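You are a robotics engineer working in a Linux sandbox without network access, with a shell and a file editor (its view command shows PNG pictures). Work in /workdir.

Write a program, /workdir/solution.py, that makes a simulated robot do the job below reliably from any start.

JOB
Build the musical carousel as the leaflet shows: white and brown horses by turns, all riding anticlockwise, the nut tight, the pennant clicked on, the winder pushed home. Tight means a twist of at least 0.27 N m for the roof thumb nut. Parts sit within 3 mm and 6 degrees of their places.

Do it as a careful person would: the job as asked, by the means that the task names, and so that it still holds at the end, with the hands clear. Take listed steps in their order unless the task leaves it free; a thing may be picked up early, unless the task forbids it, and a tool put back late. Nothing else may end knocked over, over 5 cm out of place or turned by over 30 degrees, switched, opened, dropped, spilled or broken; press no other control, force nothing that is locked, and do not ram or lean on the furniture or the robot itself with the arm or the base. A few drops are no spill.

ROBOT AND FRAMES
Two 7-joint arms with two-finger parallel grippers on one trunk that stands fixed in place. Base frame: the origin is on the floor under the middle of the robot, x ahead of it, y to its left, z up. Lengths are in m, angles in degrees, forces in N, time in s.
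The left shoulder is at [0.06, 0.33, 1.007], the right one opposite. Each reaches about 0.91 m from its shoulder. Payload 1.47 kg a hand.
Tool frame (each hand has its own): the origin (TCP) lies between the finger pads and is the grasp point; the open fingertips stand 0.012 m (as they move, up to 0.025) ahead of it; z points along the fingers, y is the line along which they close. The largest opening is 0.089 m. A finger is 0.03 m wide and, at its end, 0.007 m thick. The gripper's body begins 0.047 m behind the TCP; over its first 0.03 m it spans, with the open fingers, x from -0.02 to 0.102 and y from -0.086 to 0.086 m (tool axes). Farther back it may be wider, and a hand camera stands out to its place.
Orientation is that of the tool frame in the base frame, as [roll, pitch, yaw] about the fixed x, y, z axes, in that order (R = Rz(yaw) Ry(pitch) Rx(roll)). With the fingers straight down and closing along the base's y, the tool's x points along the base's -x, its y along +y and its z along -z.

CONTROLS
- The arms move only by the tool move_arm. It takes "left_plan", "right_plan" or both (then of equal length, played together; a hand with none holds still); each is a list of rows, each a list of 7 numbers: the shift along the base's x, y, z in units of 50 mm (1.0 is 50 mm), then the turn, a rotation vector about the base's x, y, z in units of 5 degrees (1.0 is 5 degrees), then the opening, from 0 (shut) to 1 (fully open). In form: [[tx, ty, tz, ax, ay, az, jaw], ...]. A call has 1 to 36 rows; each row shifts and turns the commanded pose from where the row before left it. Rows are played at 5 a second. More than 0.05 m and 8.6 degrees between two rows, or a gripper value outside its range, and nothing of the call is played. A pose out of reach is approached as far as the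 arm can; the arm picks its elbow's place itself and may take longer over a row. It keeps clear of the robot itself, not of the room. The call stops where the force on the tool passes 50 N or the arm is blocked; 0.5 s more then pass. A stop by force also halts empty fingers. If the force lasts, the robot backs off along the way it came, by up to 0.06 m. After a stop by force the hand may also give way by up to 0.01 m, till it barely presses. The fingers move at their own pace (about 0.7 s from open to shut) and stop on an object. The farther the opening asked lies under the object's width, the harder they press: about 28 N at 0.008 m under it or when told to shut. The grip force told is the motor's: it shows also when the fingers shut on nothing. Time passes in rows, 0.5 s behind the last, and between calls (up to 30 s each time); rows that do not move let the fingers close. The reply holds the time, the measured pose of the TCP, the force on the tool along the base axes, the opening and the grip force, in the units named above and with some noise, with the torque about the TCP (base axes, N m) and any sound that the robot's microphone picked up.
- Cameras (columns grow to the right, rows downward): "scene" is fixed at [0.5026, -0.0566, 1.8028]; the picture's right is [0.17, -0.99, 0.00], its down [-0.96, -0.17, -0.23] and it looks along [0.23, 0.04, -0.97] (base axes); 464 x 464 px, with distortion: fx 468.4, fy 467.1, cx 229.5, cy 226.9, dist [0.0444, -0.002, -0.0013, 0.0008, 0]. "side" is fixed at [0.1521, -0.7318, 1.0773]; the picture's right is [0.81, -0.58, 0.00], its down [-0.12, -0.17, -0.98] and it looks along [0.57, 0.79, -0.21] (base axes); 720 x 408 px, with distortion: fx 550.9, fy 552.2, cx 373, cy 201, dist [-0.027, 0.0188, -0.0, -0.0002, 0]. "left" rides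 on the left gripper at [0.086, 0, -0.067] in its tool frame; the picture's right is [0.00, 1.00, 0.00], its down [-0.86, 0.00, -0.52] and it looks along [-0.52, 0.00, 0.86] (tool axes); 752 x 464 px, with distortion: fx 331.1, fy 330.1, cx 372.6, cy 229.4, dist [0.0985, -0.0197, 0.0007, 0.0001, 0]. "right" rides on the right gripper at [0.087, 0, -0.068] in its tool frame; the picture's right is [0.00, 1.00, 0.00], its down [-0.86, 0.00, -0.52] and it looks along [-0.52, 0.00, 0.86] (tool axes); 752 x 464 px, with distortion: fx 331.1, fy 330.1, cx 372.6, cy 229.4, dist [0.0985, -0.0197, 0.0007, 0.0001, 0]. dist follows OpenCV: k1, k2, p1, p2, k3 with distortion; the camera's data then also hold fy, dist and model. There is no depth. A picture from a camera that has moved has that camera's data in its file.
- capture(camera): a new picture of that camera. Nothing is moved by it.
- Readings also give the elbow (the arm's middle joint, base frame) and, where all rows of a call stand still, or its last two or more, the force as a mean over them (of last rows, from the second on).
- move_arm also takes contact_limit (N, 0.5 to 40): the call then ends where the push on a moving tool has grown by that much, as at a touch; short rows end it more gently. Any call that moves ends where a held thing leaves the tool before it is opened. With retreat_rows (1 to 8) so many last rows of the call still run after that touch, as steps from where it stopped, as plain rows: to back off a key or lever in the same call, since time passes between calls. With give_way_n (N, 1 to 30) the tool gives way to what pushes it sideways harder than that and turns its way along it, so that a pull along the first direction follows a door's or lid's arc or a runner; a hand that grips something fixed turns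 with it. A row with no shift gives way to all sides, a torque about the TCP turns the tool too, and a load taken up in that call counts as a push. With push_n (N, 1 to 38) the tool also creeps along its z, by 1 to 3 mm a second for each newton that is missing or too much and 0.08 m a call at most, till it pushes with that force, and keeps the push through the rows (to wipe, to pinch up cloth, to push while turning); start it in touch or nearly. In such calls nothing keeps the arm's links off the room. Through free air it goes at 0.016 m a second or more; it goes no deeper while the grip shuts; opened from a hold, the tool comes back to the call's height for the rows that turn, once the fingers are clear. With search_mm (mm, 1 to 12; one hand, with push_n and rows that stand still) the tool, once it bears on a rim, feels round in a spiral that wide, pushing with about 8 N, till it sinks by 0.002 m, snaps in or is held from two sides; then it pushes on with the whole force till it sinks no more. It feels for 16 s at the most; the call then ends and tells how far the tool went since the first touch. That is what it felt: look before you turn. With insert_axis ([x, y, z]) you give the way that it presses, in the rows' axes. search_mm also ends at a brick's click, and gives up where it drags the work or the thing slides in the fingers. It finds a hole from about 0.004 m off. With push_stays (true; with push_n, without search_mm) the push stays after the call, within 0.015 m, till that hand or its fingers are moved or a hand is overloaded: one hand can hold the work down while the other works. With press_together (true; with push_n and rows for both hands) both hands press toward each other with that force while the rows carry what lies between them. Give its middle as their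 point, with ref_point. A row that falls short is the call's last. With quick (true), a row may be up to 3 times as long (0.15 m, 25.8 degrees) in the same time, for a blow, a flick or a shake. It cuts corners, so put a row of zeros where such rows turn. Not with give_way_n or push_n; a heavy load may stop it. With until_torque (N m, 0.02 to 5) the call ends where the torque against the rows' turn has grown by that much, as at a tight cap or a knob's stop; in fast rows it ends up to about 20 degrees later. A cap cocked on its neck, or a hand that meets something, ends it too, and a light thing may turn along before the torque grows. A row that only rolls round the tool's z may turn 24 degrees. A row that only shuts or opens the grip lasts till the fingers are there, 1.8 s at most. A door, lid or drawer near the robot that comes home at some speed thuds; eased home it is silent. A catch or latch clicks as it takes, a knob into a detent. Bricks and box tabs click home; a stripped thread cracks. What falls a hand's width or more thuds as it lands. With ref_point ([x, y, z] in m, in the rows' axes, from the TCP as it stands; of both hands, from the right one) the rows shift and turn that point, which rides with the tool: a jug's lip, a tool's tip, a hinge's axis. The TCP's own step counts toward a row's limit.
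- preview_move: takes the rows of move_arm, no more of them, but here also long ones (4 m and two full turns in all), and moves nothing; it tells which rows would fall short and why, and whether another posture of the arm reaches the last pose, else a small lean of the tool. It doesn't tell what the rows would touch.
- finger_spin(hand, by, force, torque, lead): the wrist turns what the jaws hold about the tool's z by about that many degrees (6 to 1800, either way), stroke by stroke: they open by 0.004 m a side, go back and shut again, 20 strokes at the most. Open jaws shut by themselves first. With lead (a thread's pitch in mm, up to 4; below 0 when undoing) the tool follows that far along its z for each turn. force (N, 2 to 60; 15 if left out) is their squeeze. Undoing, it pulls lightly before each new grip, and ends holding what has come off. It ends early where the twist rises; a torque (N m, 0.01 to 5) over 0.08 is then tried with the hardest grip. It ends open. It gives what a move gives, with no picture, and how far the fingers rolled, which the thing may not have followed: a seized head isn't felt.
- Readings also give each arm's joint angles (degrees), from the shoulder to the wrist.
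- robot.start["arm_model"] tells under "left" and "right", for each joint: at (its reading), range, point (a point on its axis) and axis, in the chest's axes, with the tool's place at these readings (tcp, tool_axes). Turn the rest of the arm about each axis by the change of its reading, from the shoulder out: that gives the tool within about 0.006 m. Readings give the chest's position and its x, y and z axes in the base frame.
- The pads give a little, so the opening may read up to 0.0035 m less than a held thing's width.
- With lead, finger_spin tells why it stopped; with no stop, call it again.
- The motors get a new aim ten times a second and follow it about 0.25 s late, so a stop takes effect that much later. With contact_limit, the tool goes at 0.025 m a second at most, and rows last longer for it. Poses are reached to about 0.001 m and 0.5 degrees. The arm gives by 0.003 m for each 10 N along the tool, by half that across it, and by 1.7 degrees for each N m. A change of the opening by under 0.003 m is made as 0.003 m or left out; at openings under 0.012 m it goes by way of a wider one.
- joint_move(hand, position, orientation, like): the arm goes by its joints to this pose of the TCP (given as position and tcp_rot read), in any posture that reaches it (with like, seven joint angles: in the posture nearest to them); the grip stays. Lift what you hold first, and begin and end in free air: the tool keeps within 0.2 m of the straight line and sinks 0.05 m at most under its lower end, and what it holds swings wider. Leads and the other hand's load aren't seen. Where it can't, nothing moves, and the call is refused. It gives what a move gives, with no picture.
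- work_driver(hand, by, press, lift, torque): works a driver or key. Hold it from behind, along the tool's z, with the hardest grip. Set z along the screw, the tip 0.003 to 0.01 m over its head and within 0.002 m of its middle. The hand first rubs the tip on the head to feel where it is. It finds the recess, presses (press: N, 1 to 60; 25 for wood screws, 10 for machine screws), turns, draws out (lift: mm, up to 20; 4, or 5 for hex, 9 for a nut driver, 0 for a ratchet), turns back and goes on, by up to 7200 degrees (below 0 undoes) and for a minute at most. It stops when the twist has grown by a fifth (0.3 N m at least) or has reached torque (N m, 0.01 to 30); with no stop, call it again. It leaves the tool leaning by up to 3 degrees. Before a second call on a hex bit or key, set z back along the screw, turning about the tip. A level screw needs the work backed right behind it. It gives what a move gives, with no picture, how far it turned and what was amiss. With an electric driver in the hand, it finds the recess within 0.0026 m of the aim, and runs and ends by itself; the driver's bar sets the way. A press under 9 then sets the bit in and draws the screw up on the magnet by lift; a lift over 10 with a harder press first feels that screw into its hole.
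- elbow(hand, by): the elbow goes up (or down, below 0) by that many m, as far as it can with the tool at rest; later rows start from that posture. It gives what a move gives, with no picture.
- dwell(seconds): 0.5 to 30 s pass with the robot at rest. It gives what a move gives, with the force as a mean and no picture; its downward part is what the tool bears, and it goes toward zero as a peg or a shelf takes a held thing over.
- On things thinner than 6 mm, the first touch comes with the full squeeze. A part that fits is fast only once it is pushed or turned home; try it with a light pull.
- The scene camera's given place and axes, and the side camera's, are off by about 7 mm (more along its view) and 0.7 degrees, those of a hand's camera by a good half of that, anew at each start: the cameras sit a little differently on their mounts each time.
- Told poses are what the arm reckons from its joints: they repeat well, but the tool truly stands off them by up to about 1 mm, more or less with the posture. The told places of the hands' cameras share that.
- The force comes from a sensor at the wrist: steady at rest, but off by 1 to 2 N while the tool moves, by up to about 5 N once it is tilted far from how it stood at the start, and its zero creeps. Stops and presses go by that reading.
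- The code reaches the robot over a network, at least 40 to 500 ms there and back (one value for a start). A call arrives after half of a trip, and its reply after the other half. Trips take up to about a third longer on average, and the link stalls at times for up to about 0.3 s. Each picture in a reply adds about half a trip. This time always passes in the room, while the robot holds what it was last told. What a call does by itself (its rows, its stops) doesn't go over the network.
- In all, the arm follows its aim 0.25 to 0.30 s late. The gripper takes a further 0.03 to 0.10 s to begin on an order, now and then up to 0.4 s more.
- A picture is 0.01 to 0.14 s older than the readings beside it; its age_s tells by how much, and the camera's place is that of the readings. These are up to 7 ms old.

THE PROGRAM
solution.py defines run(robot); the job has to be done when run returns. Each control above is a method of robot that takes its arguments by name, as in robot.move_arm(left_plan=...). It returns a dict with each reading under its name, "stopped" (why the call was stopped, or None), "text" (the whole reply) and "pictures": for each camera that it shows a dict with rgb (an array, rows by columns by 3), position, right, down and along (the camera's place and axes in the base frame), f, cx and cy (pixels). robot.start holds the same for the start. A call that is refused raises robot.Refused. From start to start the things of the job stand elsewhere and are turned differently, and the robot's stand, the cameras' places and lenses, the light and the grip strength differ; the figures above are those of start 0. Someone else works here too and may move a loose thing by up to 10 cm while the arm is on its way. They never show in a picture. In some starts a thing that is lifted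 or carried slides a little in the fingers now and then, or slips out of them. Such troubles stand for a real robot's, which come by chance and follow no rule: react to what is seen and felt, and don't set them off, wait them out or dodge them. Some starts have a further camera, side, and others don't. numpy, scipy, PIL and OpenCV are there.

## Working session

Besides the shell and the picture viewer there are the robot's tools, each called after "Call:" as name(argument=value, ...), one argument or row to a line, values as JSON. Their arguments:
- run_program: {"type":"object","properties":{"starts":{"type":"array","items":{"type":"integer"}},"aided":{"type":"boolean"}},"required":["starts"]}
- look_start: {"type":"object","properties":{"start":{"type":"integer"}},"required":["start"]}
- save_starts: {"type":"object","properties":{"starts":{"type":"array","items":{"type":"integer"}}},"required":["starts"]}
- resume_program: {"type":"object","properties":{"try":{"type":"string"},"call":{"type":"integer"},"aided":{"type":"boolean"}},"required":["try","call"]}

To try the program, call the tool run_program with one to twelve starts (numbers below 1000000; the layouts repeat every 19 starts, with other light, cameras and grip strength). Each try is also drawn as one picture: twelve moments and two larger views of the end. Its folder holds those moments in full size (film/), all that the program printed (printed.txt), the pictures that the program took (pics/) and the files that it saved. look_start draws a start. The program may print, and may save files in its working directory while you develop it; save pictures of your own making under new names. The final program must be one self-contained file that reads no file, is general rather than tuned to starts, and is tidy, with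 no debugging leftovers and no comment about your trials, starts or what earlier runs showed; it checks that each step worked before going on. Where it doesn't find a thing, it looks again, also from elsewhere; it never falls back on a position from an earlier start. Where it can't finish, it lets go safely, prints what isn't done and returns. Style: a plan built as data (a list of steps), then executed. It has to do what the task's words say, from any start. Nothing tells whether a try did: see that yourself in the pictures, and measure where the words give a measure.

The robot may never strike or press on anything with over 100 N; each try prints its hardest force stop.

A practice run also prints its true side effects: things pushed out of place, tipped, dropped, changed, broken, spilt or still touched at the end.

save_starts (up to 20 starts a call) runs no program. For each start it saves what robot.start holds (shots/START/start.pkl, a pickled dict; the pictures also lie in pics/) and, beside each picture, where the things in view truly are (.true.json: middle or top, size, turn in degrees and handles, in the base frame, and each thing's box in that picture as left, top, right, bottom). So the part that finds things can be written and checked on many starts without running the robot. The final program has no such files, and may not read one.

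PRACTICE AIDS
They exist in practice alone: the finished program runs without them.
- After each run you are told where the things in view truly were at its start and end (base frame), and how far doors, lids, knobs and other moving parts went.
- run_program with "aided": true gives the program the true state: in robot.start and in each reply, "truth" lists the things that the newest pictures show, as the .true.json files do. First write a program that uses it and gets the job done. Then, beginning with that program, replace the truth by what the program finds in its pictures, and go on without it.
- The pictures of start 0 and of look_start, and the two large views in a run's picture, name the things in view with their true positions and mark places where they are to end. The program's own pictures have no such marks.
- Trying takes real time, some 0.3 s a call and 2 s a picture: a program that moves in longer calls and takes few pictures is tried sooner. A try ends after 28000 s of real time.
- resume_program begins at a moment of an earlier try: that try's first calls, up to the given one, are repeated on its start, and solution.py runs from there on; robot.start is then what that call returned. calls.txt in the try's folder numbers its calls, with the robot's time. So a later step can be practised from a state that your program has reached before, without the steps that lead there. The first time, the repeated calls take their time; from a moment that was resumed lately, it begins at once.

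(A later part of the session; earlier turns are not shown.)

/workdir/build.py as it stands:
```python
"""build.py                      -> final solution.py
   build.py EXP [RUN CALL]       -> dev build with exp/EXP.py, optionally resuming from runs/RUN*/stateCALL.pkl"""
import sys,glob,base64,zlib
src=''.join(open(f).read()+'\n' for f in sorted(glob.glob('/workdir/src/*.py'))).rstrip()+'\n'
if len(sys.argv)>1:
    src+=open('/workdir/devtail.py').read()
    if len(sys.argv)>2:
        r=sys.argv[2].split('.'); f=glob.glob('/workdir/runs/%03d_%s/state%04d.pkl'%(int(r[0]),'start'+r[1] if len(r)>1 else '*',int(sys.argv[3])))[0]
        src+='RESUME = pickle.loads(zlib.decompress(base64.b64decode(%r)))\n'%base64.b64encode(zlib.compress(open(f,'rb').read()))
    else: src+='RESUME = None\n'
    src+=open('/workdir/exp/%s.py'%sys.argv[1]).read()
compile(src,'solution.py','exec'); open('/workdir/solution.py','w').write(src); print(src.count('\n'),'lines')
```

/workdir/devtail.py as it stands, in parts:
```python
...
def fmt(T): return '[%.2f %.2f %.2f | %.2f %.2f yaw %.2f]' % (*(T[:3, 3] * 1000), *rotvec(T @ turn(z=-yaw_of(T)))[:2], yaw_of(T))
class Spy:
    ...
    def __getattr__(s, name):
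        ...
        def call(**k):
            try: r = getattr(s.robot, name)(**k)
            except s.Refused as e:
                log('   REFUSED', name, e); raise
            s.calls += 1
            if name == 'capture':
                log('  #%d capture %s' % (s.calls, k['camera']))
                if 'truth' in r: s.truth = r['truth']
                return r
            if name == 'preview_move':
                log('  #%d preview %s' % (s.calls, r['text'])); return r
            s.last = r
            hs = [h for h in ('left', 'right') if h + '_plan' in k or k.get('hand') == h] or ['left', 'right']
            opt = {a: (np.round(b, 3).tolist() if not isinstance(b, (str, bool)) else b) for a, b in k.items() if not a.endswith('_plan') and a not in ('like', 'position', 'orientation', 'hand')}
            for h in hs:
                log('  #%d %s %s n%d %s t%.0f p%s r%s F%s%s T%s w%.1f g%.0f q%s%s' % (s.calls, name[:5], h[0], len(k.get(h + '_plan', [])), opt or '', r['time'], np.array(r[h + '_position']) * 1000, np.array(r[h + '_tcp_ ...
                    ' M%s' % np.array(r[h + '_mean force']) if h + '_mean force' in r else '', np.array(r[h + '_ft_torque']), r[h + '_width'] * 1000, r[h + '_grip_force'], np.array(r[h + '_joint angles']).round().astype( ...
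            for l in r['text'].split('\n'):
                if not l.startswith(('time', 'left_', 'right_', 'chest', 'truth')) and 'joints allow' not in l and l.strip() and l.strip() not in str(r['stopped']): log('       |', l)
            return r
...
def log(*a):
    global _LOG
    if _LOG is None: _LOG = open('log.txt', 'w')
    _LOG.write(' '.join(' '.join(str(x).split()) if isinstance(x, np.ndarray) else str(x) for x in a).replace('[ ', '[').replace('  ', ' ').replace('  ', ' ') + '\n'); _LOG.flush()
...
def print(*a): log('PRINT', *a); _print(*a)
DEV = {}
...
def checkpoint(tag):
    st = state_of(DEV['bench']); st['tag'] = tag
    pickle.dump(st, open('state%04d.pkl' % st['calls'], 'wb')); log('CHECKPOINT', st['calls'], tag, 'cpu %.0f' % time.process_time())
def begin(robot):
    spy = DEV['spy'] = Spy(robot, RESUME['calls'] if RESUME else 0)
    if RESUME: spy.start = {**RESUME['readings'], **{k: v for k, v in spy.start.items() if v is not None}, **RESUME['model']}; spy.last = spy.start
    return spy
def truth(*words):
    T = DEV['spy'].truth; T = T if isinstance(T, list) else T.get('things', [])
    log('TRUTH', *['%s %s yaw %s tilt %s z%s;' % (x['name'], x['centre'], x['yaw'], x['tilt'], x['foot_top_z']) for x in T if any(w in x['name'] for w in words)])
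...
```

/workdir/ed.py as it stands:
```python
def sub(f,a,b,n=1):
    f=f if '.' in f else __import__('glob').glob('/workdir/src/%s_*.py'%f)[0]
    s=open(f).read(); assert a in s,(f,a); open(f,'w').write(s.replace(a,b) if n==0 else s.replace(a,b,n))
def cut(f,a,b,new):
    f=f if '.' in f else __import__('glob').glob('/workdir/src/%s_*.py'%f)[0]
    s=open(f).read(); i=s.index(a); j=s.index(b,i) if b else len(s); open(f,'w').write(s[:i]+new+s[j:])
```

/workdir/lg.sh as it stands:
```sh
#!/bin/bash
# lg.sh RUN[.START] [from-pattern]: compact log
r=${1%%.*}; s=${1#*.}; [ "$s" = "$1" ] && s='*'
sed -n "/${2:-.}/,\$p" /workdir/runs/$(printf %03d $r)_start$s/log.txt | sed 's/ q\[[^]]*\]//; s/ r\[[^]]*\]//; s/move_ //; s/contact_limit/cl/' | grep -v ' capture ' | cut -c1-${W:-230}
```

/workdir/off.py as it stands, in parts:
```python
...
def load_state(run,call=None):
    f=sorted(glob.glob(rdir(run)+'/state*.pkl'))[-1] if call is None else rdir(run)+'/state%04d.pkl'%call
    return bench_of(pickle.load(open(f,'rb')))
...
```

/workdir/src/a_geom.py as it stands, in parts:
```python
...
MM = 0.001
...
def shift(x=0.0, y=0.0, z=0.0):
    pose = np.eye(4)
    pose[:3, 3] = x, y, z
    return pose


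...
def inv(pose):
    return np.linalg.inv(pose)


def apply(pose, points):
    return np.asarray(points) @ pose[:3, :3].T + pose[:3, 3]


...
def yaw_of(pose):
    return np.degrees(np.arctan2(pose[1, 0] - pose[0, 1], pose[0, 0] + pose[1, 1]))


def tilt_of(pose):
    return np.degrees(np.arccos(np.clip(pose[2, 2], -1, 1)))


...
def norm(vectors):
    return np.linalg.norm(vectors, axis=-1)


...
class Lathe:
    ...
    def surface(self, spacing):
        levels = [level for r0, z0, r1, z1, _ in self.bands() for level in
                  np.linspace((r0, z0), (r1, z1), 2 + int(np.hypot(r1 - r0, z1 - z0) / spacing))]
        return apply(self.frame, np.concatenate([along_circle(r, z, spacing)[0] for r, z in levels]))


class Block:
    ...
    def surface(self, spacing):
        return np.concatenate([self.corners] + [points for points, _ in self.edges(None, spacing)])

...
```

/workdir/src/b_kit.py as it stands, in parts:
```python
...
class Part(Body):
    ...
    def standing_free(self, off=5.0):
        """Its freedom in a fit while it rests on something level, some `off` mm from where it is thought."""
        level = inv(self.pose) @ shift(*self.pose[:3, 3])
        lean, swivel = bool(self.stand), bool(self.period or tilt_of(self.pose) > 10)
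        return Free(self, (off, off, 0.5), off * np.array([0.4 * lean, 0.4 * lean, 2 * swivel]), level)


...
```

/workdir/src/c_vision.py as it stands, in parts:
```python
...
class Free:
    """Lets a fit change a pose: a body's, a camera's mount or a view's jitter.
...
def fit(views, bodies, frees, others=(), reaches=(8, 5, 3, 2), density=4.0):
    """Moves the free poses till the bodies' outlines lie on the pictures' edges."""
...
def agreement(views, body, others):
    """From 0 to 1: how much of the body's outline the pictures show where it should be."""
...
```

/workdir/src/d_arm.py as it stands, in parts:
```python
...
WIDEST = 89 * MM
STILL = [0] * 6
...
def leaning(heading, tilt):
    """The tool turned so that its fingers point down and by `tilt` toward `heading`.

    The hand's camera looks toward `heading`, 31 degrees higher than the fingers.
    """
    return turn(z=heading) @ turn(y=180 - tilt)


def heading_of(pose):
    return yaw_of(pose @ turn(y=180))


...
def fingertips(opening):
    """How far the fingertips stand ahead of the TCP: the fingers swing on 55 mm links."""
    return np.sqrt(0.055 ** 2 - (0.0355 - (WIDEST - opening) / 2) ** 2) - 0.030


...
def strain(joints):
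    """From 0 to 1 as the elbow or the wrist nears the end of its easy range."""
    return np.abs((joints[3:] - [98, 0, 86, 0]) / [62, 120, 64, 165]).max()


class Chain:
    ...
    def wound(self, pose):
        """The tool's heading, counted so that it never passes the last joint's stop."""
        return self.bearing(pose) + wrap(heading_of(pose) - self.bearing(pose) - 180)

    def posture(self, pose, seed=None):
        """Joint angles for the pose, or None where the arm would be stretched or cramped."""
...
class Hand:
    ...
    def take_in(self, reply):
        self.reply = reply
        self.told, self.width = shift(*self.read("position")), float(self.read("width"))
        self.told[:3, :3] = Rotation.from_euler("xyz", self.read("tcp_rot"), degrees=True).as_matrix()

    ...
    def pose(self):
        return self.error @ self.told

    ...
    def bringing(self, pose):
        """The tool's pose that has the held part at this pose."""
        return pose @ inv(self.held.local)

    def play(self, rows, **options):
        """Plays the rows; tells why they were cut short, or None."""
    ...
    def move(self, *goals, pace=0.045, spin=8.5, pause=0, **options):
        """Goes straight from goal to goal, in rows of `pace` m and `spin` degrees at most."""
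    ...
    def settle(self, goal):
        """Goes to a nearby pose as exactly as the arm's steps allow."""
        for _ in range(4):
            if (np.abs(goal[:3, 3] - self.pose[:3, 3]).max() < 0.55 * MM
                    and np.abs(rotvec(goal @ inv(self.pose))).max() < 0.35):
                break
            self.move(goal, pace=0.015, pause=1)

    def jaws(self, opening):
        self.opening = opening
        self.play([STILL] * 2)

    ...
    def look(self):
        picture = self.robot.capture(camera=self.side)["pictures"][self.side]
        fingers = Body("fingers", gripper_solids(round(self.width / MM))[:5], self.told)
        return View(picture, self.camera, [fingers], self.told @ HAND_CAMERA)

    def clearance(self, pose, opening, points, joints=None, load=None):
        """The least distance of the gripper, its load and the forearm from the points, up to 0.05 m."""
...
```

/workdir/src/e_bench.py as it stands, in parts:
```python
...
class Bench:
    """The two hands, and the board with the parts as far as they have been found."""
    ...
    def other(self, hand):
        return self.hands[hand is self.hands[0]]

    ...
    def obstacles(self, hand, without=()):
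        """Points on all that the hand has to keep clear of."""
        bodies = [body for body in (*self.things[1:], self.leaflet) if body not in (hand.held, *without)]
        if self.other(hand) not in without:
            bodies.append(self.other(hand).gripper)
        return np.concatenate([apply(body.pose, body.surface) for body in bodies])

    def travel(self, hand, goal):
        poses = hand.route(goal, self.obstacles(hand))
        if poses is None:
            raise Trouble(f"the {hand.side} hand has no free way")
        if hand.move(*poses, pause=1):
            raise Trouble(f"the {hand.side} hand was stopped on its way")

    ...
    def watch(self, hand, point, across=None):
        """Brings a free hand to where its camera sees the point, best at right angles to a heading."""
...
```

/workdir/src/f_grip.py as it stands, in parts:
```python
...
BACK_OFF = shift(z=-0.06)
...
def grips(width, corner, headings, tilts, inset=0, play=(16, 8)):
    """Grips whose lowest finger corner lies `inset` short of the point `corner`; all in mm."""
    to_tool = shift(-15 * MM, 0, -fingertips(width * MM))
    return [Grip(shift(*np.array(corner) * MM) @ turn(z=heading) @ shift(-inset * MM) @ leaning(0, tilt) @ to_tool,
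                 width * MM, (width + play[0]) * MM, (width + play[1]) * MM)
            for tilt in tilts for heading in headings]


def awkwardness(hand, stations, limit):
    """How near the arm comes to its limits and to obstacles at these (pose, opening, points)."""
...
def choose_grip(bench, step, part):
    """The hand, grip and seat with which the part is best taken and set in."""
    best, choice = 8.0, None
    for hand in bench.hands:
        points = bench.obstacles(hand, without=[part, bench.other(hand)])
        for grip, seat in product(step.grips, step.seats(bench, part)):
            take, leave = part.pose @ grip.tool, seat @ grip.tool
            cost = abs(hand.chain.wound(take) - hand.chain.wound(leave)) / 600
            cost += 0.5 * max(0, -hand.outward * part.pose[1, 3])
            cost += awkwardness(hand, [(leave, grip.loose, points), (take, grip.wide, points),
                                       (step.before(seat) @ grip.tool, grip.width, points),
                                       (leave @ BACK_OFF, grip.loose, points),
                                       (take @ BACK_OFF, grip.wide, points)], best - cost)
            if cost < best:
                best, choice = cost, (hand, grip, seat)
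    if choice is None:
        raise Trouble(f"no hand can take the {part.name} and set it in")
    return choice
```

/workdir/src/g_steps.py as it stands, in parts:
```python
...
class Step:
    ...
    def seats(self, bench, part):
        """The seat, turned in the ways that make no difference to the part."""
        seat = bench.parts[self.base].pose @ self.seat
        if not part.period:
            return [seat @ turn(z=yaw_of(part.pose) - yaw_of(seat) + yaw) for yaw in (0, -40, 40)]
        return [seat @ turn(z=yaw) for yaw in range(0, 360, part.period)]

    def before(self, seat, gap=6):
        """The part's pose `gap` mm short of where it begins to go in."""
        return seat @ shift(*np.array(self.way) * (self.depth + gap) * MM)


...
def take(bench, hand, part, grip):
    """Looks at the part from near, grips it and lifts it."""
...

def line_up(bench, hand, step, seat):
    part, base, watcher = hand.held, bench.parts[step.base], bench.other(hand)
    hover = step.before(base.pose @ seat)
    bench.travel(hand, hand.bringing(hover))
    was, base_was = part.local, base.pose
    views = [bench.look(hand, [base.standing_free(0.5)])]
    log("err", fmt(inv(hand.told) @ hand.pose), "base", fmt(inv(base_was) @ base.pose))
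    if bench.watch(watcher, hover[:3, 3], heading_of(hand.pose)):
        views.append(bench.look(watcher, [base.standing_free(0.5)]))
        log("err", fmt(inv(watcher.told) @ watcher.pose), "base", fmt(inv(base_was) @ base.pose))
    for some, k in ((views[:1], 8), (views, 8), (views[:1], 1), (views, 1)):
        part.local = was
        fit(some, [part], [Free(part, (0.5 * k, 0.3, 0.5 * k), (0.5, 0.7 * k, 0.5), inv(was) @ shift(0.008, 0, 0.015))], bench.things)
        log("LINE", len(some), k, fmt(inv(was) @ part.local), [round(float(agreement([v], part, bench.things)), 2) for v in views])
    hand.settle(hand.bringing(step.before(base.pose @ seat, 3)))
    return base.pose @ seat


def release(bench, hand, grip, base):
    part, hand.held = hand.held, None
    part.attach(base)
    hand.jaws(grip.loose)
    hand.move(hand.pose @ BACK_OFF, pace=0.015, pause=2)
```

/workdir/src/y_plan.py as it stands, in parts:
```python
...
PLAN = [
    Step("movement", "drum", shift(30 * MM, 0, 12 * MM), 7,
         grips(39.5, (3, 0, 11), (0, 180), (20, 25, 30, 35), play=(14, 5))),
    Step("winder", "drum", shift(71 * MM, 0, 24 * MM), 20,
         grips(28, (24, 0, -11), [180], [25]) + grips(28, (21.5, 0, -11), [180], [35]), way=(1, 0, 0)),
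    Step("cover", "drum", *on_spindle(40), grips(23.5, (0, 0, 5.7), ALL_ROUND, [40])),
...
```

Call:
resume_program(
  try="011_start0",
  call=68,
  aided=true,
)

```text
start 0: the program ran to its end; ended at 221 s after 23 calls; force stops 0; side effects: mc drum is still touched; mc winder is still touched; picture: runs/013_start0/film.png
truly, at the start (base frame, m): carousel drum middle [0.704, -0.012, 0.854], turned -91.0 degrees; music movement middle [0.582, 0.157, 0.762], turned -91.0 degrees; drum cover middle [0.779, 0.268, 0.756], turned -91.0 degrees; carousel platform middle [0.62, 0.274, 0.758], turned -91.0 degrees; white carousel horse middle [0.573, -0.146, 0.797], turned -91.0 degrees; brown carousel horse middle [0.572, -0.236, 0.797], turned -91.0 degrees; white carousel horse middle [0.57, -0.326, 0.797], turned -91.0 degrees; brown carousel horse middle [0.637, -0.192, 0.797], turned -91.0 degrees; mirror column middle [0.634, -0.295, 0.792], turned -91.0 degrees; carousel roof middle [0.759, -0.287, 0.769], turned -91.0 degrees; carousel winder middle [0.657, 0.155, 0.764], turned -91.0 degrees; roof thumb nut middle [0.576, 0.082, 0.761], turned -91.0 degrees; carousel pennant middle [0.573, -0.055, 0.768], turned -91.0 degrees; carousel project board middle [0.704, -0.011, 0.751], turned -91.0 degrees
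truly, at the end (base frame, m): carousel drum middle [0.7, -0.005, 0.854], turned -93.0 degrees; music movement middle [0.698, -0.034, 0.774], turned -94.0 degrees; drum cover middle [0.78, 0.268, 0.756], turned -91.0 degrees; carousel platform middle [0.62, 0.274, 0.758], turned -91.0 degrees; white carousel horse middle [0.574, -0.146, 0.797], turned -91.0 degrees; brown carousel horse middle [0.572, -0.236, 0.797], turned -91.0 degrees; white carousel horse middle [0.57, -0.326, 0.797], turned -91.0 degrees; brown carousel horse middle [0.638, -0.193, 0.797], turned -91.0 degrees; mirror column middle [0.634, -0.294, 0.792], turned -91.0 degrees; carousel roof middle [0.759, -0.287, 0.769], turned -91.0 degrees; carousel winder middle [0.696, -0.086, 0.773], turned -93.0 degrees; roof thumb nut middle [0.576, 0.082, 0.761], turned -91.0 degrees; carousel pennant middle [0.573, -0.055, 0.768], turned -91.0 degrees; carousel project board middle [0.704, -0.011, 0.751], turned -91.0 degrees; carousel leaflet middle [1.025, -0.029, 0.873], turned -96.0 degrees
```

```bash
cd /workdir && W=330 ./lg.sh 13 | sed 's/ F\[[^]]*\] M/ M/; s/ T\[[^]]*\]//'
```

```text
 #69 r n3 t197 p[695.9 -104.7 790.9] M[0.47 -1.07 -0.47] w28.1 g22
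 #70 r n3 t198 p[695.8 -107.1 790.9] M[0.05 0.19 -0.25] w28.1 g23
 #71 r n3 t199 p[694.9 -109.3 791. ] M[0.26 0.07 -0.19] w28.1 g22
 #72 r n3 t200 p[695.5 -111.1 790.7] M[0.16 0.14 -0.09] w28.1 g23
 #73 r n3 t202 p[695.6 -113.1 790.7] M[-0.43 0.39 -0.06] w28.1 g22
TRUTH carousel drum [0.7, -0.011, 0.854] yaw -93.0 tilt 0 z[0.749, 0.96]; carousel winder [0.696, -0.091, 0.773] yaw -93.0 tilt 1 z[0.77, 0.776];
 #75 r n3 t203 p[695.1 -111.1 790.8] M[0.15 0. -0.18] w28.1 g22
 #76 r n3 t204 p[695.8 -109. 790.7] M[-0.04 0.08 -0.08] w28.1 g22
 #77 r n3 t206 p[695.3 -106.7 790.8] M[0.17 -0.02 -0.29] w28.1 g23
 #78 r n3 t207 p[695.5 -105.6 790.8] M[0.31 -0.13 -0.19] w28.1 g23
 #79 r n3 t208 p[695.9 -104.7 790.6] M[-0.95 -1.97 0.36] w28.1 g23
 #80 l n5 {'push_n': 12, 'press_together': True} t210 p[705.6 74.3 790. ] M[-0.94 7.77 1.05] w40.6 g2
 #80 r n5 {'push_n': 12, 'press_together': True} t210 p[698. -102.9 790.7] M[-1.33 -8.93 0.29] w28.1 g23
TRUTH carousel drum [0.702, -0.009, 0.854] yaw -92.0 tilt 0 z[0.749, 0.96]; carousel winder [0.699, -0.081, 0.773] yaw -93.0 tilt 1 z[0.769, 0.776];
 #82 l n3 t211 p[705.4 81.6 789.6] F[0.2 2.5 -0.9] w40.2 g1
 #83 r n3 t212 p[696.9 -95.7 790.9] M[1.45 -2.45 -0.67] w28.1 g22
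 #84 r n3 t214 p[696.2 -96.1 790.8] M[1.44 -1.35 -0.77] w28.1 g23
 #85 r n3 t215 p[695.5 -97.9 790.8] M[0.58 -0.34 -0.36] w28.1 g23
 #86 r n3 t216 p[695.9 -99.9 790.8] M[0.06 0.1 -0.29] w28.1 g23
 #87 r n3 t217 p[695.1 -101.9 790.8] M[0.07 0.1 -0.26] w28.1 g22
 #88 r n3 t218 p[695.2 -103.9 790.4] M[0.03 0.01 -0.22] w28.1 g22
 #89 r n3 t220 p[694.8 -106. 790.9] M[0.12 0.12 -0.23] w28.1 g22
 #90 r n3 t221 p[695. -108. 791.] M[0.03 0.32 -0.69] w28.1 g23
TRUTH carousel drum [0.7, -0.005, 0.854] yaw -93.0 tilt 0 z[0.749, 0.96]; carousel winder [0.696, -0.086, 0.773] yaw -93.0 tilt 1 z[0.77, 0.776];
```

```bash
cd /workdir && cat > exp/m2.py <<'E'
@guarded
def run(robot):
    b = Bench(begin(robot))
    st = PLAN[1]; p = b.parts[st.part]; base = b.parts[st.base]; o, h = b.hands
    def both(**k):
        r = b.robot.move_arm(right_plan=[[0] * 6 + [h.opening / WIDEST]] * 8, left_plan=[[0] * 6 + [o.opening / WIDEST]] * 8, **k)
        h.take_in(r); o.take_in(r)
    def step(mm):
        d = base.pose[:3, 0] * mm / 50
        h.play([[*d, 0, 0, 0], STILL, STILL])
    g = st.grips[0]; was = inv(base.pose) @ h.pose
    release(b, h, g, base)
    h.jaws(0.002)
    at = base.pose @ shift(0.092, 0, 0.023) @ leaning(180, 25) @ shift(0.015, 0, -fingertips(0.002))
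    log(fmt(at), fmt(base.pose @ was))
    at = base.pose @ shift(0.092, 0, 0.023) @ leaning(180, 25) @ shift(0.015, 0, -fingertips(0.002))
    h.move(base.pose @ shift(0.008, 0, 0.03) @ inv(base.pose) @ at, base.pose @ shift(0.008, 0, 0) @ inv(base.pose) @ at, pace=0.01, contact_limit=4)
    h.settle(at)
    for n in (10, 25, 38):
        both(push_n=n, press_together=True)
        b.look(h, [base.standing_free(2)]); truth('winder', 'l drum')
    both(push_n=1, press_together=True)
    o.play([[*(-base.pose[:3, 0] * 0.1), 0, 0, 0]] * 3)
    step(8); h.move(shift(z=0.04) @ h.pose); h.jaws(0.044); b.look(h, [base.standing_free(2)])
    h.move(shift(z=0.04) @ base.pose @ was, base.pose @ was, pace=0.01, contact_limit=4); h.jaws(0.02)
    for i in range(3): step(2)
    b.look(h, [base.standing_free(2)]); truth('winder', 'l drum')
E
python build.py m2 11 68
```

```text
1378 lines
```

Call:
resume_program(
  try="011_start0",
  call=68,
  aided=true,
)

```text
start 0: the program ran to its end; ended at 227 s after 23 calls; force stops 0; side effects: mc winder is still touched; picture: runs/014_start0/film.png
truly, at the start (base frame, m): carousel drum middle [0.704, -0.012, 0.854], turned -91.0 degrees; music movement middle [0.582, 0.157, 0.762], turned -91.0 degrees; drum cover middle [0.779, 0.268, 0.756], turned -91.0 degrees; carousel platform middle [0.62, 0.274, 0.758], turned -91.0 degrees; white carousel horse middle [0.573, -0.146, 0.797], turned -91.0 degrees; brown carousel horse middle [0.572, -0.236, 0.797], turned -91.0 degrees; white carousel horse middle [0.57, -0.326, 0.797], turned -91.0 degrees; brown carousel horse middle [0.637, -0.192, 0.797], turned -91.0 degrees; mirror column middle [0.634, -0.295, 0.792], turned -91.0 degrees; carousel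 roof middle [0.759, -0.287, 0.769], turned -91.0 degrees; carousel winder middle [0.657, 0.155, 0.764], turned -91.0 degrees; roof thumb nut middle [0.576, 0.082, 0.761], turned -91.0 degrees; carousel pennant middle [0.573, -0.055, 0.768], turned -91.0 degrees; carousel project board middle [0.704, -0.011, 0.751], turned -91.0 degrees
truly, at the end (base frame, m): carousel drum middle [0.709, -0.009, 0.854], turned -91.0 degrees; music movement middle [0.708, -0.038, 0.774], turned -91.0 degrees; drum cover middle [0.78, 0.268, 0.756], turned -91.0 degrees; carousel platform middle [0.62, 0.274, 0.758], turned -91.0 degrees; white carousel horse middle [0.574, -0.146, 0.797], turned -91.0 degrees; brown carousel horse middle [0.572, -0.236, 0.797], turned -91.0 degrees; white carousel horse middle [0.57, -0.326, 0.797], turned -91.0 degrees; brown carousel horse middle [0.638, -0.193, 0.797], turned -91.0 degrees; mirror column middle [0.634, -0.294, 0.792], turned -91.0 degrees; carousel roof middle [0.759, -0.287, 0.769], turned -91.0 degrees; carousel winder middle [0.708, -0.087, 0.772], turned -90.0 degrees; roof thumb nut middle [0.576, 0.082, 0.761], turned -91.0 degrees; carousel pennant middle [0.573, -0.055, 0.768], turned -91.0 degrees; carousel project board middle [0.704, -0.011, 0.751], turned -91.0 degrees; carousel leaflet middle [1.025, -0.029, 0.873], turned -96.0 degrees
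```

```bash
cd /workdir && W=330 ./lg.sh 14 | sed 's/ F\[[^]]*\] M/ M/; s/ T\[[^]]*\]//'
```

```text
 #69 r n2 t197 p[695.9 -103.1 791. ] M[0.21 -0.46 0.05] w35.9 g0
 #70 r n7 t199 p[694.6 -128.6 845.1] M[0.18 -0.03 -0.02] w35.9 g0
 #71 r n2 t200 p[694.6 -128.6 845. ] M[0.33 0. -0.13] w2.0 g0
[693.48 -125.82 787.24 | -154.74 8.93 yaw 86.70] [696.08 -104.93 790.89 | -154.51 7.64 yaw 87.15]
 #72 r n7 {'cl': 4} t203 p[692.8 -134.3 787.5] F[0. 0.2 0.2] w2.0 g0
 #73 r n2 t204 p[693.5 -125.8 787.8] F[0.1 -0.6 0. ] w2.0 g0
 #74 l n8 {'push_n': 10, 'press_together': True} t206 p[705.8 74.4 790.1] M[-0.95 7.76 1.04] w40.6 g2
 #74 r n8 {'push_n': 10, 'press_together': True} t206 p[695.6 -124.6 787.5] M[-1.46 -8.12 0.3 ] w0.0 g22
TRUTH carousel drum [0.702, -0.009, 0.854] yaw -92.0 tilt 0 z[0.749, 0.96]; carousel winder [0.7, -0.081, 0.773] yaw -91.0 tilt 2 z[0.769, 0.777];
 #76 l n8 {'push_n': 25, 'press_together': True} t209 p[708.8 73.9 790.4] M[-1.63 21.93 3.34] w41.0 g2
 #76 r n8 {'push_n': 25, 'press_together': True} t209 p[699.2 -124.1 787.8] M[-2.79 -20.97 1.06] w0.0 g22
TRUTH carousel drum [0.706, -0.009, 0.854] yaw -91.0 tilt 0 z[0.749, 0.96]; carousel winder [0.704, -0.081, 0.773] yaw -92.0 tilt 3 z[0.768, 0.777];
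 #78 l n8 {'push_n': 38, 'press_together': True} t213 p[711.5 74.5 790. ] M[-1.44 36.29 4.39] w35.9 g1 STOP stopped in row 8 (left hand): the arm was blocked; the commanded pose is now the measured one
 #78 r n8 {'push_n': 38, 'press_together': True} t213 p[703.4 -124.5 788. ] M[-3.69 -34.82 2.32] w0.0 g6 STOP stopped in row 8 (left hand): the arm was blocked; the commanded pose is now the measured one
  | stops so far: 1
TRUTH carousel drum [0.709, -0.01, 0.854] yaw -91.0 tilt 0 z[0.749, 0.96]; carousel winder [0.708, -0.082, 0.773] yaw -91.0 tilt 3 z[0.768, 0.777];
 #80 l n8 {'push_n': 1, 'press_together': True} t214 p[711.5 73.7 789.6] F[0.1 0.7 -0.1] w40.2 g0 STOP stopped in row 1 (right hand): the held thing left the tool; the commanded pose is now the measured one
 #80 r n8 {'push_n': 1, 'press_together': True} t214 p[703.8 -124.7 788.4] F[0.2 -1.3 0. ] w2.0 g0 STOP stopped in row 1 (right hand): the held thing left the tool; the commanded pose is now the measured one
  | stops so far: 1
 #81 l n3 t215 p[713. 89.2 790.1] F[0.2 -0.8 0. ] w40.2 g0
  | stops so far: 1
 #82 r n3 t216 p[703.5 -133. 788.5] M[0.27 0.05 -0.16] w2.0 g0
  | stops so far: 1
 #83 r n1 t217 p[701.8 -132.9 826.7] F[0. -0.1 -0.6] w2.0 g0
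  | stops so far: 1
 #84 r n2 t218 p[703.2 -132.7 828.8] M[0.32 0.04 -0.11] w43.3 g0
  | stops so far: 1
 #86 r n8 {'cl': 4} t222 p[708.6 -103.6 791.5] F[0.2 0. 0.1] w43.3 g0
  | stops so far: 1
 #87 r n2 t224 p[708.5 -103.7 791.2] M[0.1 0.01 -0.1 ] w28.1 g27
  | stops so far: 1
 #88 r n3 t225 p[708.6 -105.6 790.8] M[0.08 0.07 -0.19] w28.1 g27
  | stops so far: 1
 #89 r n3 t226 p[708.2 -107.9 791. ] M[0.36 0.08 -0.09] w28.1 g27
  | stops so far: 1
 #90 r n3 t227 p[708.2 -109.7 790.7] M[0.06 0.13 -0.15] w28.1 g27
  | stops so far: 1
TRUTH carousel drum [0.709, -0.009, 0.854] yaw -91.0 tilt 0 z[0.749, 0.96]; carousel winder [0.708, -0.087, 0.772] yaw -90.0 tilt 2 z[0.769, 0.776];
```

```bash
cd /workdir
python - <<'E'
from ed import *
sub('y','shift(71 * MM, 0, 24 * MM), 20','shift(72 * MM, 0, 24 * MM), 19.5')
sub('devtail.py',"'joints allow' not in l","'joints allow' not in l and 'stops so far' not in l")
cut('g','def line_up','def release','''def line_up(bench, hand, step, seat):
    part, base, watcher = hand.held, bench.parts[step.base], bench.other(hand)
    hover = step.before(base.pose @ seat)
    bench.travel(hand, hand.bringing(hover))
    was, base_was = part.local, base.pose
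    views = [bench.look(hand, [base.standing_free(0.5)])]
    log("err", fmt(inv(hand.told) @ hand.pose), "base", fmt(inv(base_was) @ base.pose))
    if bench.watch(watcher, hover[:3, 3], heading_of(hand.pose)):
        views.append(bench.look(watcher, [base.standing_free(0.5)]))
        log("err", fmt(inv(watcher.told) @ watcher.pose), "base", fmt(inv(base_was) @ base.pose))
    for some, k in ((views[:1], 8), (views, 8), (views[:1], 1), (views, 1)):
        part.local = was
        fit(some, [part], [Free(part, (0.5 * k, 0.3, 0.5 * k), (0.5, 0.7 * k, 0.5 * k), inv(was) @ shift(0.008, 0, 0.015))], bench.things)
        log("LINE", len(some), k, fmt(inv(was) @ part.local), [round(float(agreement([v], part, bench.things)), 2) for v in views])
    hand.settle(hand.bringing(step.before(base.pose @ seat, 3)))
    return base.pose @ seat


def slide_in(bench, hand, step, seat):
    part, way = hand.held, seat[:3, :3] @ step.way
    for _ in range(20):
        left = (part.pose[:3, 3] - seat[:3, 3]) @ way
        stop = hand.move(shift(*-way * min(left + 3 * MM, 0.03)) @ hand.pose, pace=0.002 if left > step.depth * MM or left < 0.03 else 0.005, contact_limit=2.5, pause=2)
        log("AT", fmt(inv(seat) @ part.pose))
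        if stop or left < 0:
            break


''')
E
cat > exp/m3.py <<'E'
@guarded
def run(robot):
    b = Bench(begin(robot)); o, h = b.hands
    o.move(shift(0, 0.02, 0.02) @ o.pose)
    release(b, h, PLAN[1].grips[0], b.parts['drum']); b.parts['winder'].local = PLAN[1].seat
    b.look(h, [b.parts['drum'].standing_free(3)], (10, 6, 3, 2)); checkpoint('winder')
    for st in PLAN[2:5]:
        p = b.parts[st.part]; base = b.parts[st.base]; key = st.part.split()[-1]
        h, g, seat = choose_grip(b, st, p); local = inv(base.pose) @ seat
        take(b, h, p, g); checkpoint('taken')
        seat = line_up(b, h, st, local); checkpoint('lined'); truth(key, 'l drum')
        slide_in(b, h, st, seat); checkpoint('in')
        if norm((inv(seat) @ p.pose)[:3, 3]) > 0.006: b.look(h); b.look(b.other(h)); truth(key, 'l drum'); return
        release(b, h, g, base); p.local = local
        b.look(h, [b.parts['drum'].standing_free(1)]); truth(key, 'l drum'); checkpoint('placed')
E
python build.py m3 11 68
```

```text
1376 lines
```

Call:
resume_program(
  try="011_start0",
  call=68,
  aided=true,
)

```text
start 0: the program ran to its end; ended at 335 s after 64 calls; force stops 0; side effects: mc horse3 is still touched; picture: runs/015_start0/film.png
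truly, at the start (base frame, m): carousel drum middle [0.704, -0.012, 0.854], turned -91.0 degrees; music movement middle [0.582, 0.157, 0.762], turned -91.0 degrees; drum cover middle [0.779, 0.268, 0.756], turned -91.0 degrees; carousel platform middle [0.62, 0.274, 0.758], turned -91.0 degrees; white carousel horse middle [0.573, -0.146, 0.797], turned -91.0 degrees; brown carousel horse middle [0.572, -0.236, 0.797], turned -91.0 degrees; white carousel horse middle [0.57, -0.326, 0.797], turned -91.0 degrees; brown carousel horse middle [0.637, -0.192, 0.797], turned -91.0 degrees; mirror column middle [0.634, -0.295, 0.792], turned -91.0 degrees; carousel roof middle [0.759, -0.287, 0.769], turned -91.0 degrees; carousel winder middle [0.657, 0.155, 0.764], turned -91.0 degrees; roof thumb nut middle [0.576, 0.082, 0.761], turned -91.0 degrees; carousel pennant middle [0.573, -0.055, 0.768], turned -91.0 degrees; carousel project board middle [0.704, -0.011, 0.751], turned -91.0 degrees
truly, at the end (base frame, m): carousel drum middle [0.7, -0.01, 0.854], turned -93.0 degrees; music movement middle [0.699, -0.039, 0.774], turned -93.0 degrees; drum cover middle [0.7, -0.009, 0.796], turned -92.0 degrees; carousel platform middle [0.7, -0.009, 0.813], turned -93.0 degrees; white carousel horse middle [0.574, -0.146, 0.797], turned -91.0 degrees; brown carousel horse middle [0.572, -0.236, 0.797], turned -91.0 degrees; white carousel horse middle [0.57, -0.326, 0.797], turned -91.0 degrees; brown carousel horse middle [0.637, -0.193, 0.823], turned -91.0 degrees; mirror column middle [0.634, -0.294, 0.792], turned -91.0 degrees; carousel roof middle [0.759, -0.287, 0.769], turned -91.0 degrees; carousel winder middle [0.697, -0.083, 0.773], turned -93.0 degrees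; roof thumb nut middle [0.576, 0.082, 0.761], turned -91.0 degrees; carousel pennant middle [0.573, -0.055, 0.768], turned -91.0 degrees; carousel project board middle [0.704, -0.011, 0.751], turned -91.0 degrees; carousel leaflet middle [1.025, -0.029, 0.873], turned -96.0 degrees
EXCEPTION
```

```bash
cd /workdir && sed -i "s| grep -v ' capture '| sed 's/ F\\\\[[^]]*\\\\] M/ M/' \| grep -v ' capture '|" lg.sh && cat lg.sh && ./lg.sh 15 | sed 's/ T\[[^]]*\]//'
```

```text
#!/bin/bash
# lg.sh RUN[.START] [from-pattern]: compact log
r=${1%%.*}; s=${1#*.}; [ "$s" = "$1" ] && s='*'
sed -n "/${2:-.}/,\$p" /workdir/runs/$(printf %03d $r)_start$s/log.txt | sed 's/ q\[[^]]*\]//; s/ r\[[^]]*\]//; s/move_ //; s/contact_limit/cl/' | sed 's/ F\[[^]]*\] M/ M/' | grep -v ' capture ' | cut -c1-${W:-230}
 #69 l n1 t196 p[704.4 95.2 810.2] F[0. -0.4 0.1] w40.2 g0
 #70 r n2 t198 p[695.7 -103.4 791.1] M[0.15 -0.52 -0.06] w35.9 g0
 #71 r n6 t200 p[694.1 -128.9 845.7] M[0.14 0.06 -0.03] w35.9 g0
CHECKPOINT 72 winder cpu 1
 #73 r n19 t206 p[500.3 -480.3 1029.9] M[-0.28 -0.48 -0.04] w35.9 g0
 #74 l n10 t208 p[771.3 310.8 828.2] M[0.03 0.03 0.2 ] w49.9 g0
TAKE cover [0.12 -0.13 0.18 | 0.00 0.00 yaw 0.00] err [0.93 0.18 -0.38 | -0.08 -0.01 yaw 0.04] 0.81
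 #76 l n3 t210 p[775.3 293.5 809.8] F[-0.1 -0.4 0. ] w40.2 g0
 #77 l n7 {'cl': 5} t212 p[778.2 271.2 784. ] F[0. -0.2 0.1] w40.2 g0
 #78 l n2 t213 p[778.1 271.3 782.5] F[0. -0.3 0.1] w40.2 g0
 #79 l n2 t215 p[778. 271.2 782.5] M[0.03 -0.41 0.08] w23.8 g27
 #80 l n4 t216 p[778.8 271.6 807.9] F[0.1 -0.4 -0.5] w23.8 g28
CHECKPOINT 80 taken cpu 2
 #81 l n18 t221 p[698.4 -6.8 1000.3] M[0.28 -0.64 -0.72] w23.8 g28
err [0.48 0.32 -0.58 | -0.14 -0.02 yaw 0.11] base [-0.39 -0.01 -0.33 | 0.00 0.00 yaw 0.05]
 #83 r n36 t229 p[564.9 -55.4 1084.1] F[0.3 -0.3 -0.2] w35.9 g0
 #84 r n3 t231 p[566.5 -43.6 1085.5] M[0.22 -0.06 0.03] w35.9 g0
err [0.21 0.31 0.14 | 0.02 0.01 yaw -0.01] base [-0.08 0.02 -0.40 | 0.00 0.00 yaw -0.59]
LINE 1 8 [-0.13 0.20 0.07 | -0.08 0.03 yaw 0.03] [0.85, 0.82]
LINE 2 8 [-0.09 0.22 0.06 | -0.08 0.05 yaw 0.07] [0.85, 0.82]
LINE 1 1 [-0.12 0.09 0.04 | -0.10 0.02 yaw -0.00] [0.86, 0.81]
LINE 2 1 [-0.09 0.15 0.05 | -0.09 0.05 yaw -0.00] [0.85, 0.82]
 #86 l n2 t232 p[699.5 -5.2 996.2] F[0.2 -0.4 -0.4] w23.8 g27
CHECKPOINT 86 lined cpu 4
TRUTH carousel drum [0.7, -0.01, 0.854] yaw -93.0 tilt 0 z[0.749, 0.96]; drum cover [0.699, -0.01, 0.974] yaw -92.0 tilt 0 z[0.966, 0.982];
 #87 l n18 {'cl': 2.5} t236 p[699.6 -4.8 965.8] M[0.14 -0.41 -0.3 ] w23.8 g28
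AT [0.57 0.72 143.77 | -0.13 -0.30 yaw 0.22]
 #88 l n9 {'cl': 2.5} t239 p[699.4 -5.1 935.6] M[0.2 -0.43 -0.28] w23.8 g28
AT [0.47 0.43 113.57 | -0.13 -0.30 yaw 0.22]
 #89 l n9 {'cl': 2.5} t241 p[699.2 -5.6 905.4] M[0.25 -0.39 -0.3 ] w23.8 g28
AT [0.37 -0.07 83.37 | -0.13 -0.30 yaw 0.22]
 #90 l n9 {'cl': 2.5} t243 p[699.7 -5.2 875.4] M[0.1 -0.34 -0.21] w23.8 g28
AT [0.96 0.35 53.37 | -0.13 -0.30 yaw 0.22]
 #91 l n9 {'cl': 2.5} t246 p[699.4 -5.4 845.4] M[0.23 -0.32 -0.31] w23.8 g27
AT [0.76 0.15 23.37 | -0.13 -0.30 yaw 0.22]
 #92 l n16 {'cl': 2.5} t249 p[699.5 -5.7 822.5] F[0.4 -0.4 0.7] w23.8 g27 STOP stopped in row 15 (left hand): touch
AT [0.89 -0.15 0.47 | -0.14 -0.23 yaw 0.26]
CHECKPOINT 92 in cpu 4
 #93 l n2 t251 p[699.5 -5.7 822.5] M[0.25 -0.32 0.12] w31.6 g0
 #94 l n7 t253 p[692.9 32.6 869.1] M[0.15 -0.28 0.1 ] w31.6 g0
TRUTH carousel drum [0.7, -0.01, 0.854] yaw -93.0 tilt 0 z[0.749, 0.96]; drum cover [0.7, -0.009, 0.796] yaw -92.0 tilt 0 z[0.789, 0.804];
CHECKPOINT 95 placed cpu 4
 #96 r n36 t262 p[501.8 -468.7 1031.6] F[-0.1 0. 0. ] w35.9 g0
 #97 r n3 t263 p[499.8 -480.2 1030.5] M[-0.15 -0.18 0. ] w35.9 g0
 #98 l n12 t266 p[620. 316.3 829.6] M[0.02 0.01 -0.11] w49.5 g0
TAKE platform [-0.17 -0.03 0.05 | 0.00 0.00 yaw -0.08] err [0.27 -0.31 0.05 | -0.00 0.03 yaw 0.06] 0.87
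 #100 l n3 t268 p[619.3 300.5 810.5] F[0.4 -0.1 0. ] w39.8 g0
 #101 l n7 {'cl': 5} t270 p[621.2 278. 784.4] F[0.2 0. 0. ] w39.8 g0
 #102 l n2 t271 p[618.6 277.5 784.2] F[0.3 -0.2 -0.1] w39.8 g0
 #103 l n2 t272 p[620. 278.7 784.2] F[0.2 -0.3 0. ] w39.8 g0
 #104 l n2 t273 p[620. 277.6 784. ] F[0.2 -0.3 -0.1] w39.8 g0
 #105 l n2 t274 p[620.1 277.7 783.9] M[0.31 -0.19 -0.01] w24.2 g24
 #106 l n4 t276 p[619.4 278.1 809. ] F[0. -0.4 -0.7] w24.2 g24
CHECKPOINT 106 taken cpu 6
 #107 l n18 t280 p[701.7 -5.6 1000.6] M[0.65 -0.4 -0.87] w24.2 g24
err [0.74 0.46 -0.68 | -0.10 0.02 yaw 0.08] base [-0.15 0.09 -0.12 | 0.00 0.00 yaw 0.55]
 #109 r n36 t289 p[563. -7.3 1086.5] F[0. -0.4 -0.1] w35.9 g0
 #110 r n1 t290 p[563.1 -7.5 1086.4] M[0.05 -0.39 -0.13] w35.9 g0
err [0.06 0.24 -0.15 | 0.01 -0.03 yaw 0.02] base [0.07 0.14 -0.00 | 0.00 0.00 yaw 0.42]
LINE 1 8 [0.12 -0.33 0.11 | -0.15 -0.09 yaw 0.05] [0.79, 0.69]
LINE 2 8 [0.05 0.50 -0.18 | 0.05 -0.11 yaw 0.23] [0.71, 0.83]
LINE 1 1 [0.11 -0.19 0.06 | -0.12 -0.08 yaw 0.03] [0.8, 0.73]
LINE 2 1 [0.05 0.36 -0.10 | 0.04 -0.04 yaw 0.16] [0.74, 0.83]
 #112 l n2 t291 p[699.9 -6. 997.3] F[0.2 -0.2 -0.4] w24.2 g24
CHECKPOINT 112 lined cpu 7
TRUTH carousel drum [0.7, -0.01, 0.854] yaw -93.0 tilt 0 z[0.749, 0.96]; carousel platform [0.702, -0.009, 0.974] yaw -93.0 tilt 0 z[0.965, 0.984];
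 #113 l n18 {'cl': 2.5} t295 p[700.2 -5.6 966.8] M[0.31 0.02 -0.44] w24.2 g24
AT [-0.23 -0.21 128.39 | -0.14 0.08 yaw -0.13]
 #114 l n9 {'cl': 2.5} t298 p[700.1 -5.7 936.5] M[0.24 -0.05 -0.61] w24.2 g24
AT [-0.20 -0.11 98.09 | -0.14 0.08 yaw -0.13]
 #115 l n9 {'cl': 2.5} t300 p[700.4 -5.5 906.2] M[0.24 -0.12 -0.39] w24.2 g24
AT [-0.56 -0.34 67.79 | -0.14 0.08 yaw -0.13]
 #116 l n9 {'cl': 2.5} t303 p[700.2 -5.6 876.1] M[0.2 -0.22 -0.56] w24.2 g24
AT [-0.49 -0.24 37.69 | -0.14 0.16 yaw -0.07]
 #117 l n9 {'cl': 2.5} t305 p[700.2 -5.7 846.6] M[0.32 -0.1 -0.44] w24.2 g24
AT [-0.56 -0.15 8.19 | -0.14 0.16 yaw -0.07]
 #118 l n8 {'cl': 2.5} t307 p[700.1 -5.6 838.9] F[0.3 -0.2 0.4] w24.2 g24 STOP stopped in row 6 (left hand): touch
AT [-0.47 -0.24 0.49 | -0.14 0.16 yaw -0.07]
CHECKPOINT 118 in cpu 7
 #119 l n2 t308 p[700.1 -5.6 838.8] M[0.22 -0.13 0.13] w31.2 g0
 #120 l n6 t310 p[702.2 33. 884.6] M[0.05 -0.21 -0.01] w31.2 g0
TRUTH carousel drum [0.7, -0.01, 0.854] yaw -93.0 tilt 0 z[0.749, 0.96]; carousel platform [0.7, -0.009, 0.813] yaw -93.0 tilt 0 z[0.804, 0.822];
CHECKPOINT 121 placed cpu 8
 #122 r n36 t319 p[499.7 -479.9 1030.7] F[-0.1 0.2 -0.2] w35.9 g0
 #123 r n1 t320 p[499.8 -479.7 1030.8] M[-0.1 0.2 -0.21] w35.9 g0
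 #124 l n19 t325 p[625.2 -155. 902.1] M[0.38 -0.29 -0.36] w49.9 g0
TAKE first brown horse [0.06 -0.12 -0.06 | -0.02 -0.01 yaw 0.20] err [0.31 0.42 -0.58 | -0.06 -0.06 yaw 0.11] 0.82
 #126 l n3 t327 p[630.2 -168.6 881.6] F[0.2 -0.1 0.1] w28.1 g0
 #127 l n8 {'cl': 5} t329 p[635.5 -189.3 853.8] F[-0.1 -0.3 0.1] w28.1 g0
 #128 l n2 t330 p[636.9 -188.4 853.6] F[0.1 -0.1 -0.1] w28.1 g0
 #129 l n2 t331 p[635.7 -188.7 853.5] F[0.2 -0.1 -0.1] w28.1 g0
 #130 l n2 t332 p[635.8 -188.7 853.6] F[0.2 -0.1 -0.1] w28.1 g0
 #131 l n2 t333 p[635.8 -188.7 853.5] M[0.24 -0.09 -0.07] w12.1 g23
 #132 l n4 t334 p[635.7 -188.8 879. ] F[0.2 -0.1 -0.5] w12.1 g23
CHECKPOINT 132 taken cpu 10
Traceback (most recent call last):
 File "solution.py", line 1358, in run
 try: f(robot)
   ~^^^^^^^
 File "solution.py", line 1372, in run
 seat = line_up(b, h, st, local); checkpoint('lined'); truth(key, 'l drum')
 File "solution.py", line 1217, in line_up
 bench.travel(hand, hand.bringing(hover))
 ~~~~~~~~~~~~^^^^^^^^^^^^^^^^^^^^^^^^^^^^
 File "solution.py", line 979, in travel
 raise Trouble(f"the {hand.side} hand has no free way")
<run_path>.Trouble: the left hand has no free way
```

```bash
cd /workdir; cat > t9.py <<'E'
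from off import *
b=load_state(15,121)
st=PLAN[4]; p=b.parts[st.part]
for hand in b.hands:
    points = b.obstacles(hand, without=[p, b.other(hand)]); R=[]
    for grip, seat in product(st.grips, st.seats(b, p)):
        take, leave = p.pose @ grip.tool, seat @ grip.tool
        S=[(leave, grip.loose, points), (take, grip.wide, points),(st.before(seat) @ grip.tool, grip.width, points),(leave @ BACK_OFF, grip.loose, points),(take @ BACK_OFF, grip.wide, points)]
        c=awkwardness(hand,S,20)
        if c<20: R.append((c,heading_of(take),180-tilt_of(take),[round(hand.clearance(*s)/MM,1) for s in S],[round(strain(hand.chain.posture(s[0])),2) for s in S]))
    for r in sorted(R)[:4]: print(hand.side,np.round(r[:3],2),np.array(r[3]),np.array(r[4]))
b=load_state(15,132); h=b.hands[0]; p=b.parts[st.part]
goal=h.bringing(st.before(st.seats(b,p)[0])); pts=b.obstacles(h)
for e in (h.pose,goal,shift(z=.04)@goal,shift(z=.09)@goal):
    j=h.chain.posture(e); print(fmt(e),heading_of(e),j,h.clearance(e,h.opening,pts),h.clearance(e,h.opening,pts,j,h.load),h.chain.wound(e))
E
python t9.py
```

```text
left [  1.17 -71.07  36.73] [14.1 23.  16.6 26.2 35.3] [0.6  0.86 0.6  0.58 0.84]
left [  1.21 -80.87  36.85] [11.3 24.9 11.1 25.4 32.9] [0.76 0.71 0.74 0.71 0.67]
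left [  1.38 -71.11  26.73] [ 8.4 31.7 10.4 22.6 43.4] [0.67 0.82 0.68 0.67 0.82]
left [  1.44 -61.26  26.71] [12.9 37.5 13.7 22.6 49.1] [0.68 0.91 0.71 0.68 0.9 ]
right [  1.38 -21.6   17.76] [11.8 28.4 12.3 27.  50. ] [0.74 0.87 0.75 0.75 0.8 ]
right [  1.39 -11.67  18.23] [14.6 34.3 13.1 29.  50. ] [0.68 0.92 0.69 0.68 0.89]
right [  1.42 -31.69  27.31] [11.2 26.6 11.  38.1 50. ] [0.78 0.88 0.75 0.74 0.79]
right [  1.5  -41.55  27.01] [ 9.6 34.5 12.4 34.3 50. ] [0.88 0.76 0.85 0.82 0.66]
[635.93 -188.12 879.31 | 135.62 46.69 yaw -71.21] -70.7908546248799 [ 39.01  48.26   0.    72.61  36.25  32.24 121.78] 0.04140970704079064 0.01249105060375548 109.2091453751201
[690.41 -56.39 930.79 | -41.14 133.99 yaw 17.07] 17.06918863015593 [ 38.98  41.85   0.    73.59 -44.6   49.23 -98.44] 0.01701591588755559 0.006000049576736041 -162.93081136984406
[690.41 -56.39 970.79 | -41.14 133.99 yaw 17.07] 17.06918863015593 [  39.36   39.88    0.     70.8   -41.99   52.95 -102.36] 0.029583503199239296 0.029583503199239296 -162.93081136984406
[690.41 -56.39 1020.79 | -41.14 133.99 yaw 17.07] 17.06918863015593 [  39.84   38.56    0.     65.43  -39.1    58.34 -107.2 ] 0.03789901909576026 0.03641741938855028 -162.93081136984406
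```

```bash
cd /workdir && python - <<'E'
from ed import *
sub('f',"cost = abs(hand.chain.wound(take) - hand.chain.wound(leave)) / 600","swing = abs(hand.chain.wound(take) - hand.chain.wound(leave))\n            cost = swing / 600 + 3 * (swing > 200)")
sub('f',"0.5 * max(0, -hand.outward","2 * max(0, -hand.outward")
E
cat > exp/m3.py <<'E'
@guarded
def run(robot):
    b = Bench(begin(robot))
    for st in PLAN[4:10]:
        p = b.parts[st.part]; base = b.parts[st.base]; key = st.part.split()[-1]
        if p.parent: continue
        h, g, seat = choose_grip(b, st, p); local = inv(base.pose) @ seat
        take(b, h, p, g); checkpoint('taken')
        seat = line_up(b, h, st, local); checkpoint('lined')
        slide_in(b, h, st, seat); checkpoint('in')
        if norm((inv(seat) @ p.pose)[:3, 3]) > 0.006: b.look(h); b.look(b.other(h)); truth(key, 'l drum'); return
        release(b, h, g, base); p.local = local
        b.look(h, [b.parts['drum'].standing_free(1)]); near(p); checkpoint('placed')
E
cat >> devtail.py <<'E'
def near(*parts):
    T = DEV['spy'].truth
    for p in parts:
        c = apply(p.pose, (p.surface.min(0) + p.surface.max(0)) / 2); key = p.name.split()[-1]
        xs = [x for x in T if x['name'].endswith(key)]
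        if xs:
            x = min(xs, key=lambda x: norm(c - x['centre']))
            log('TRUE', p.name, x['centre'], 'off', (np.array(x['centre']) - c) * 1000, 'yaw', x['yaw'], 'believed %.1f' % yaw_of(p.pose), 'tilt', x['tilt'], x['foot_top_z'])
E
python build.py m3 15 121
```

```text
1383 lines
```

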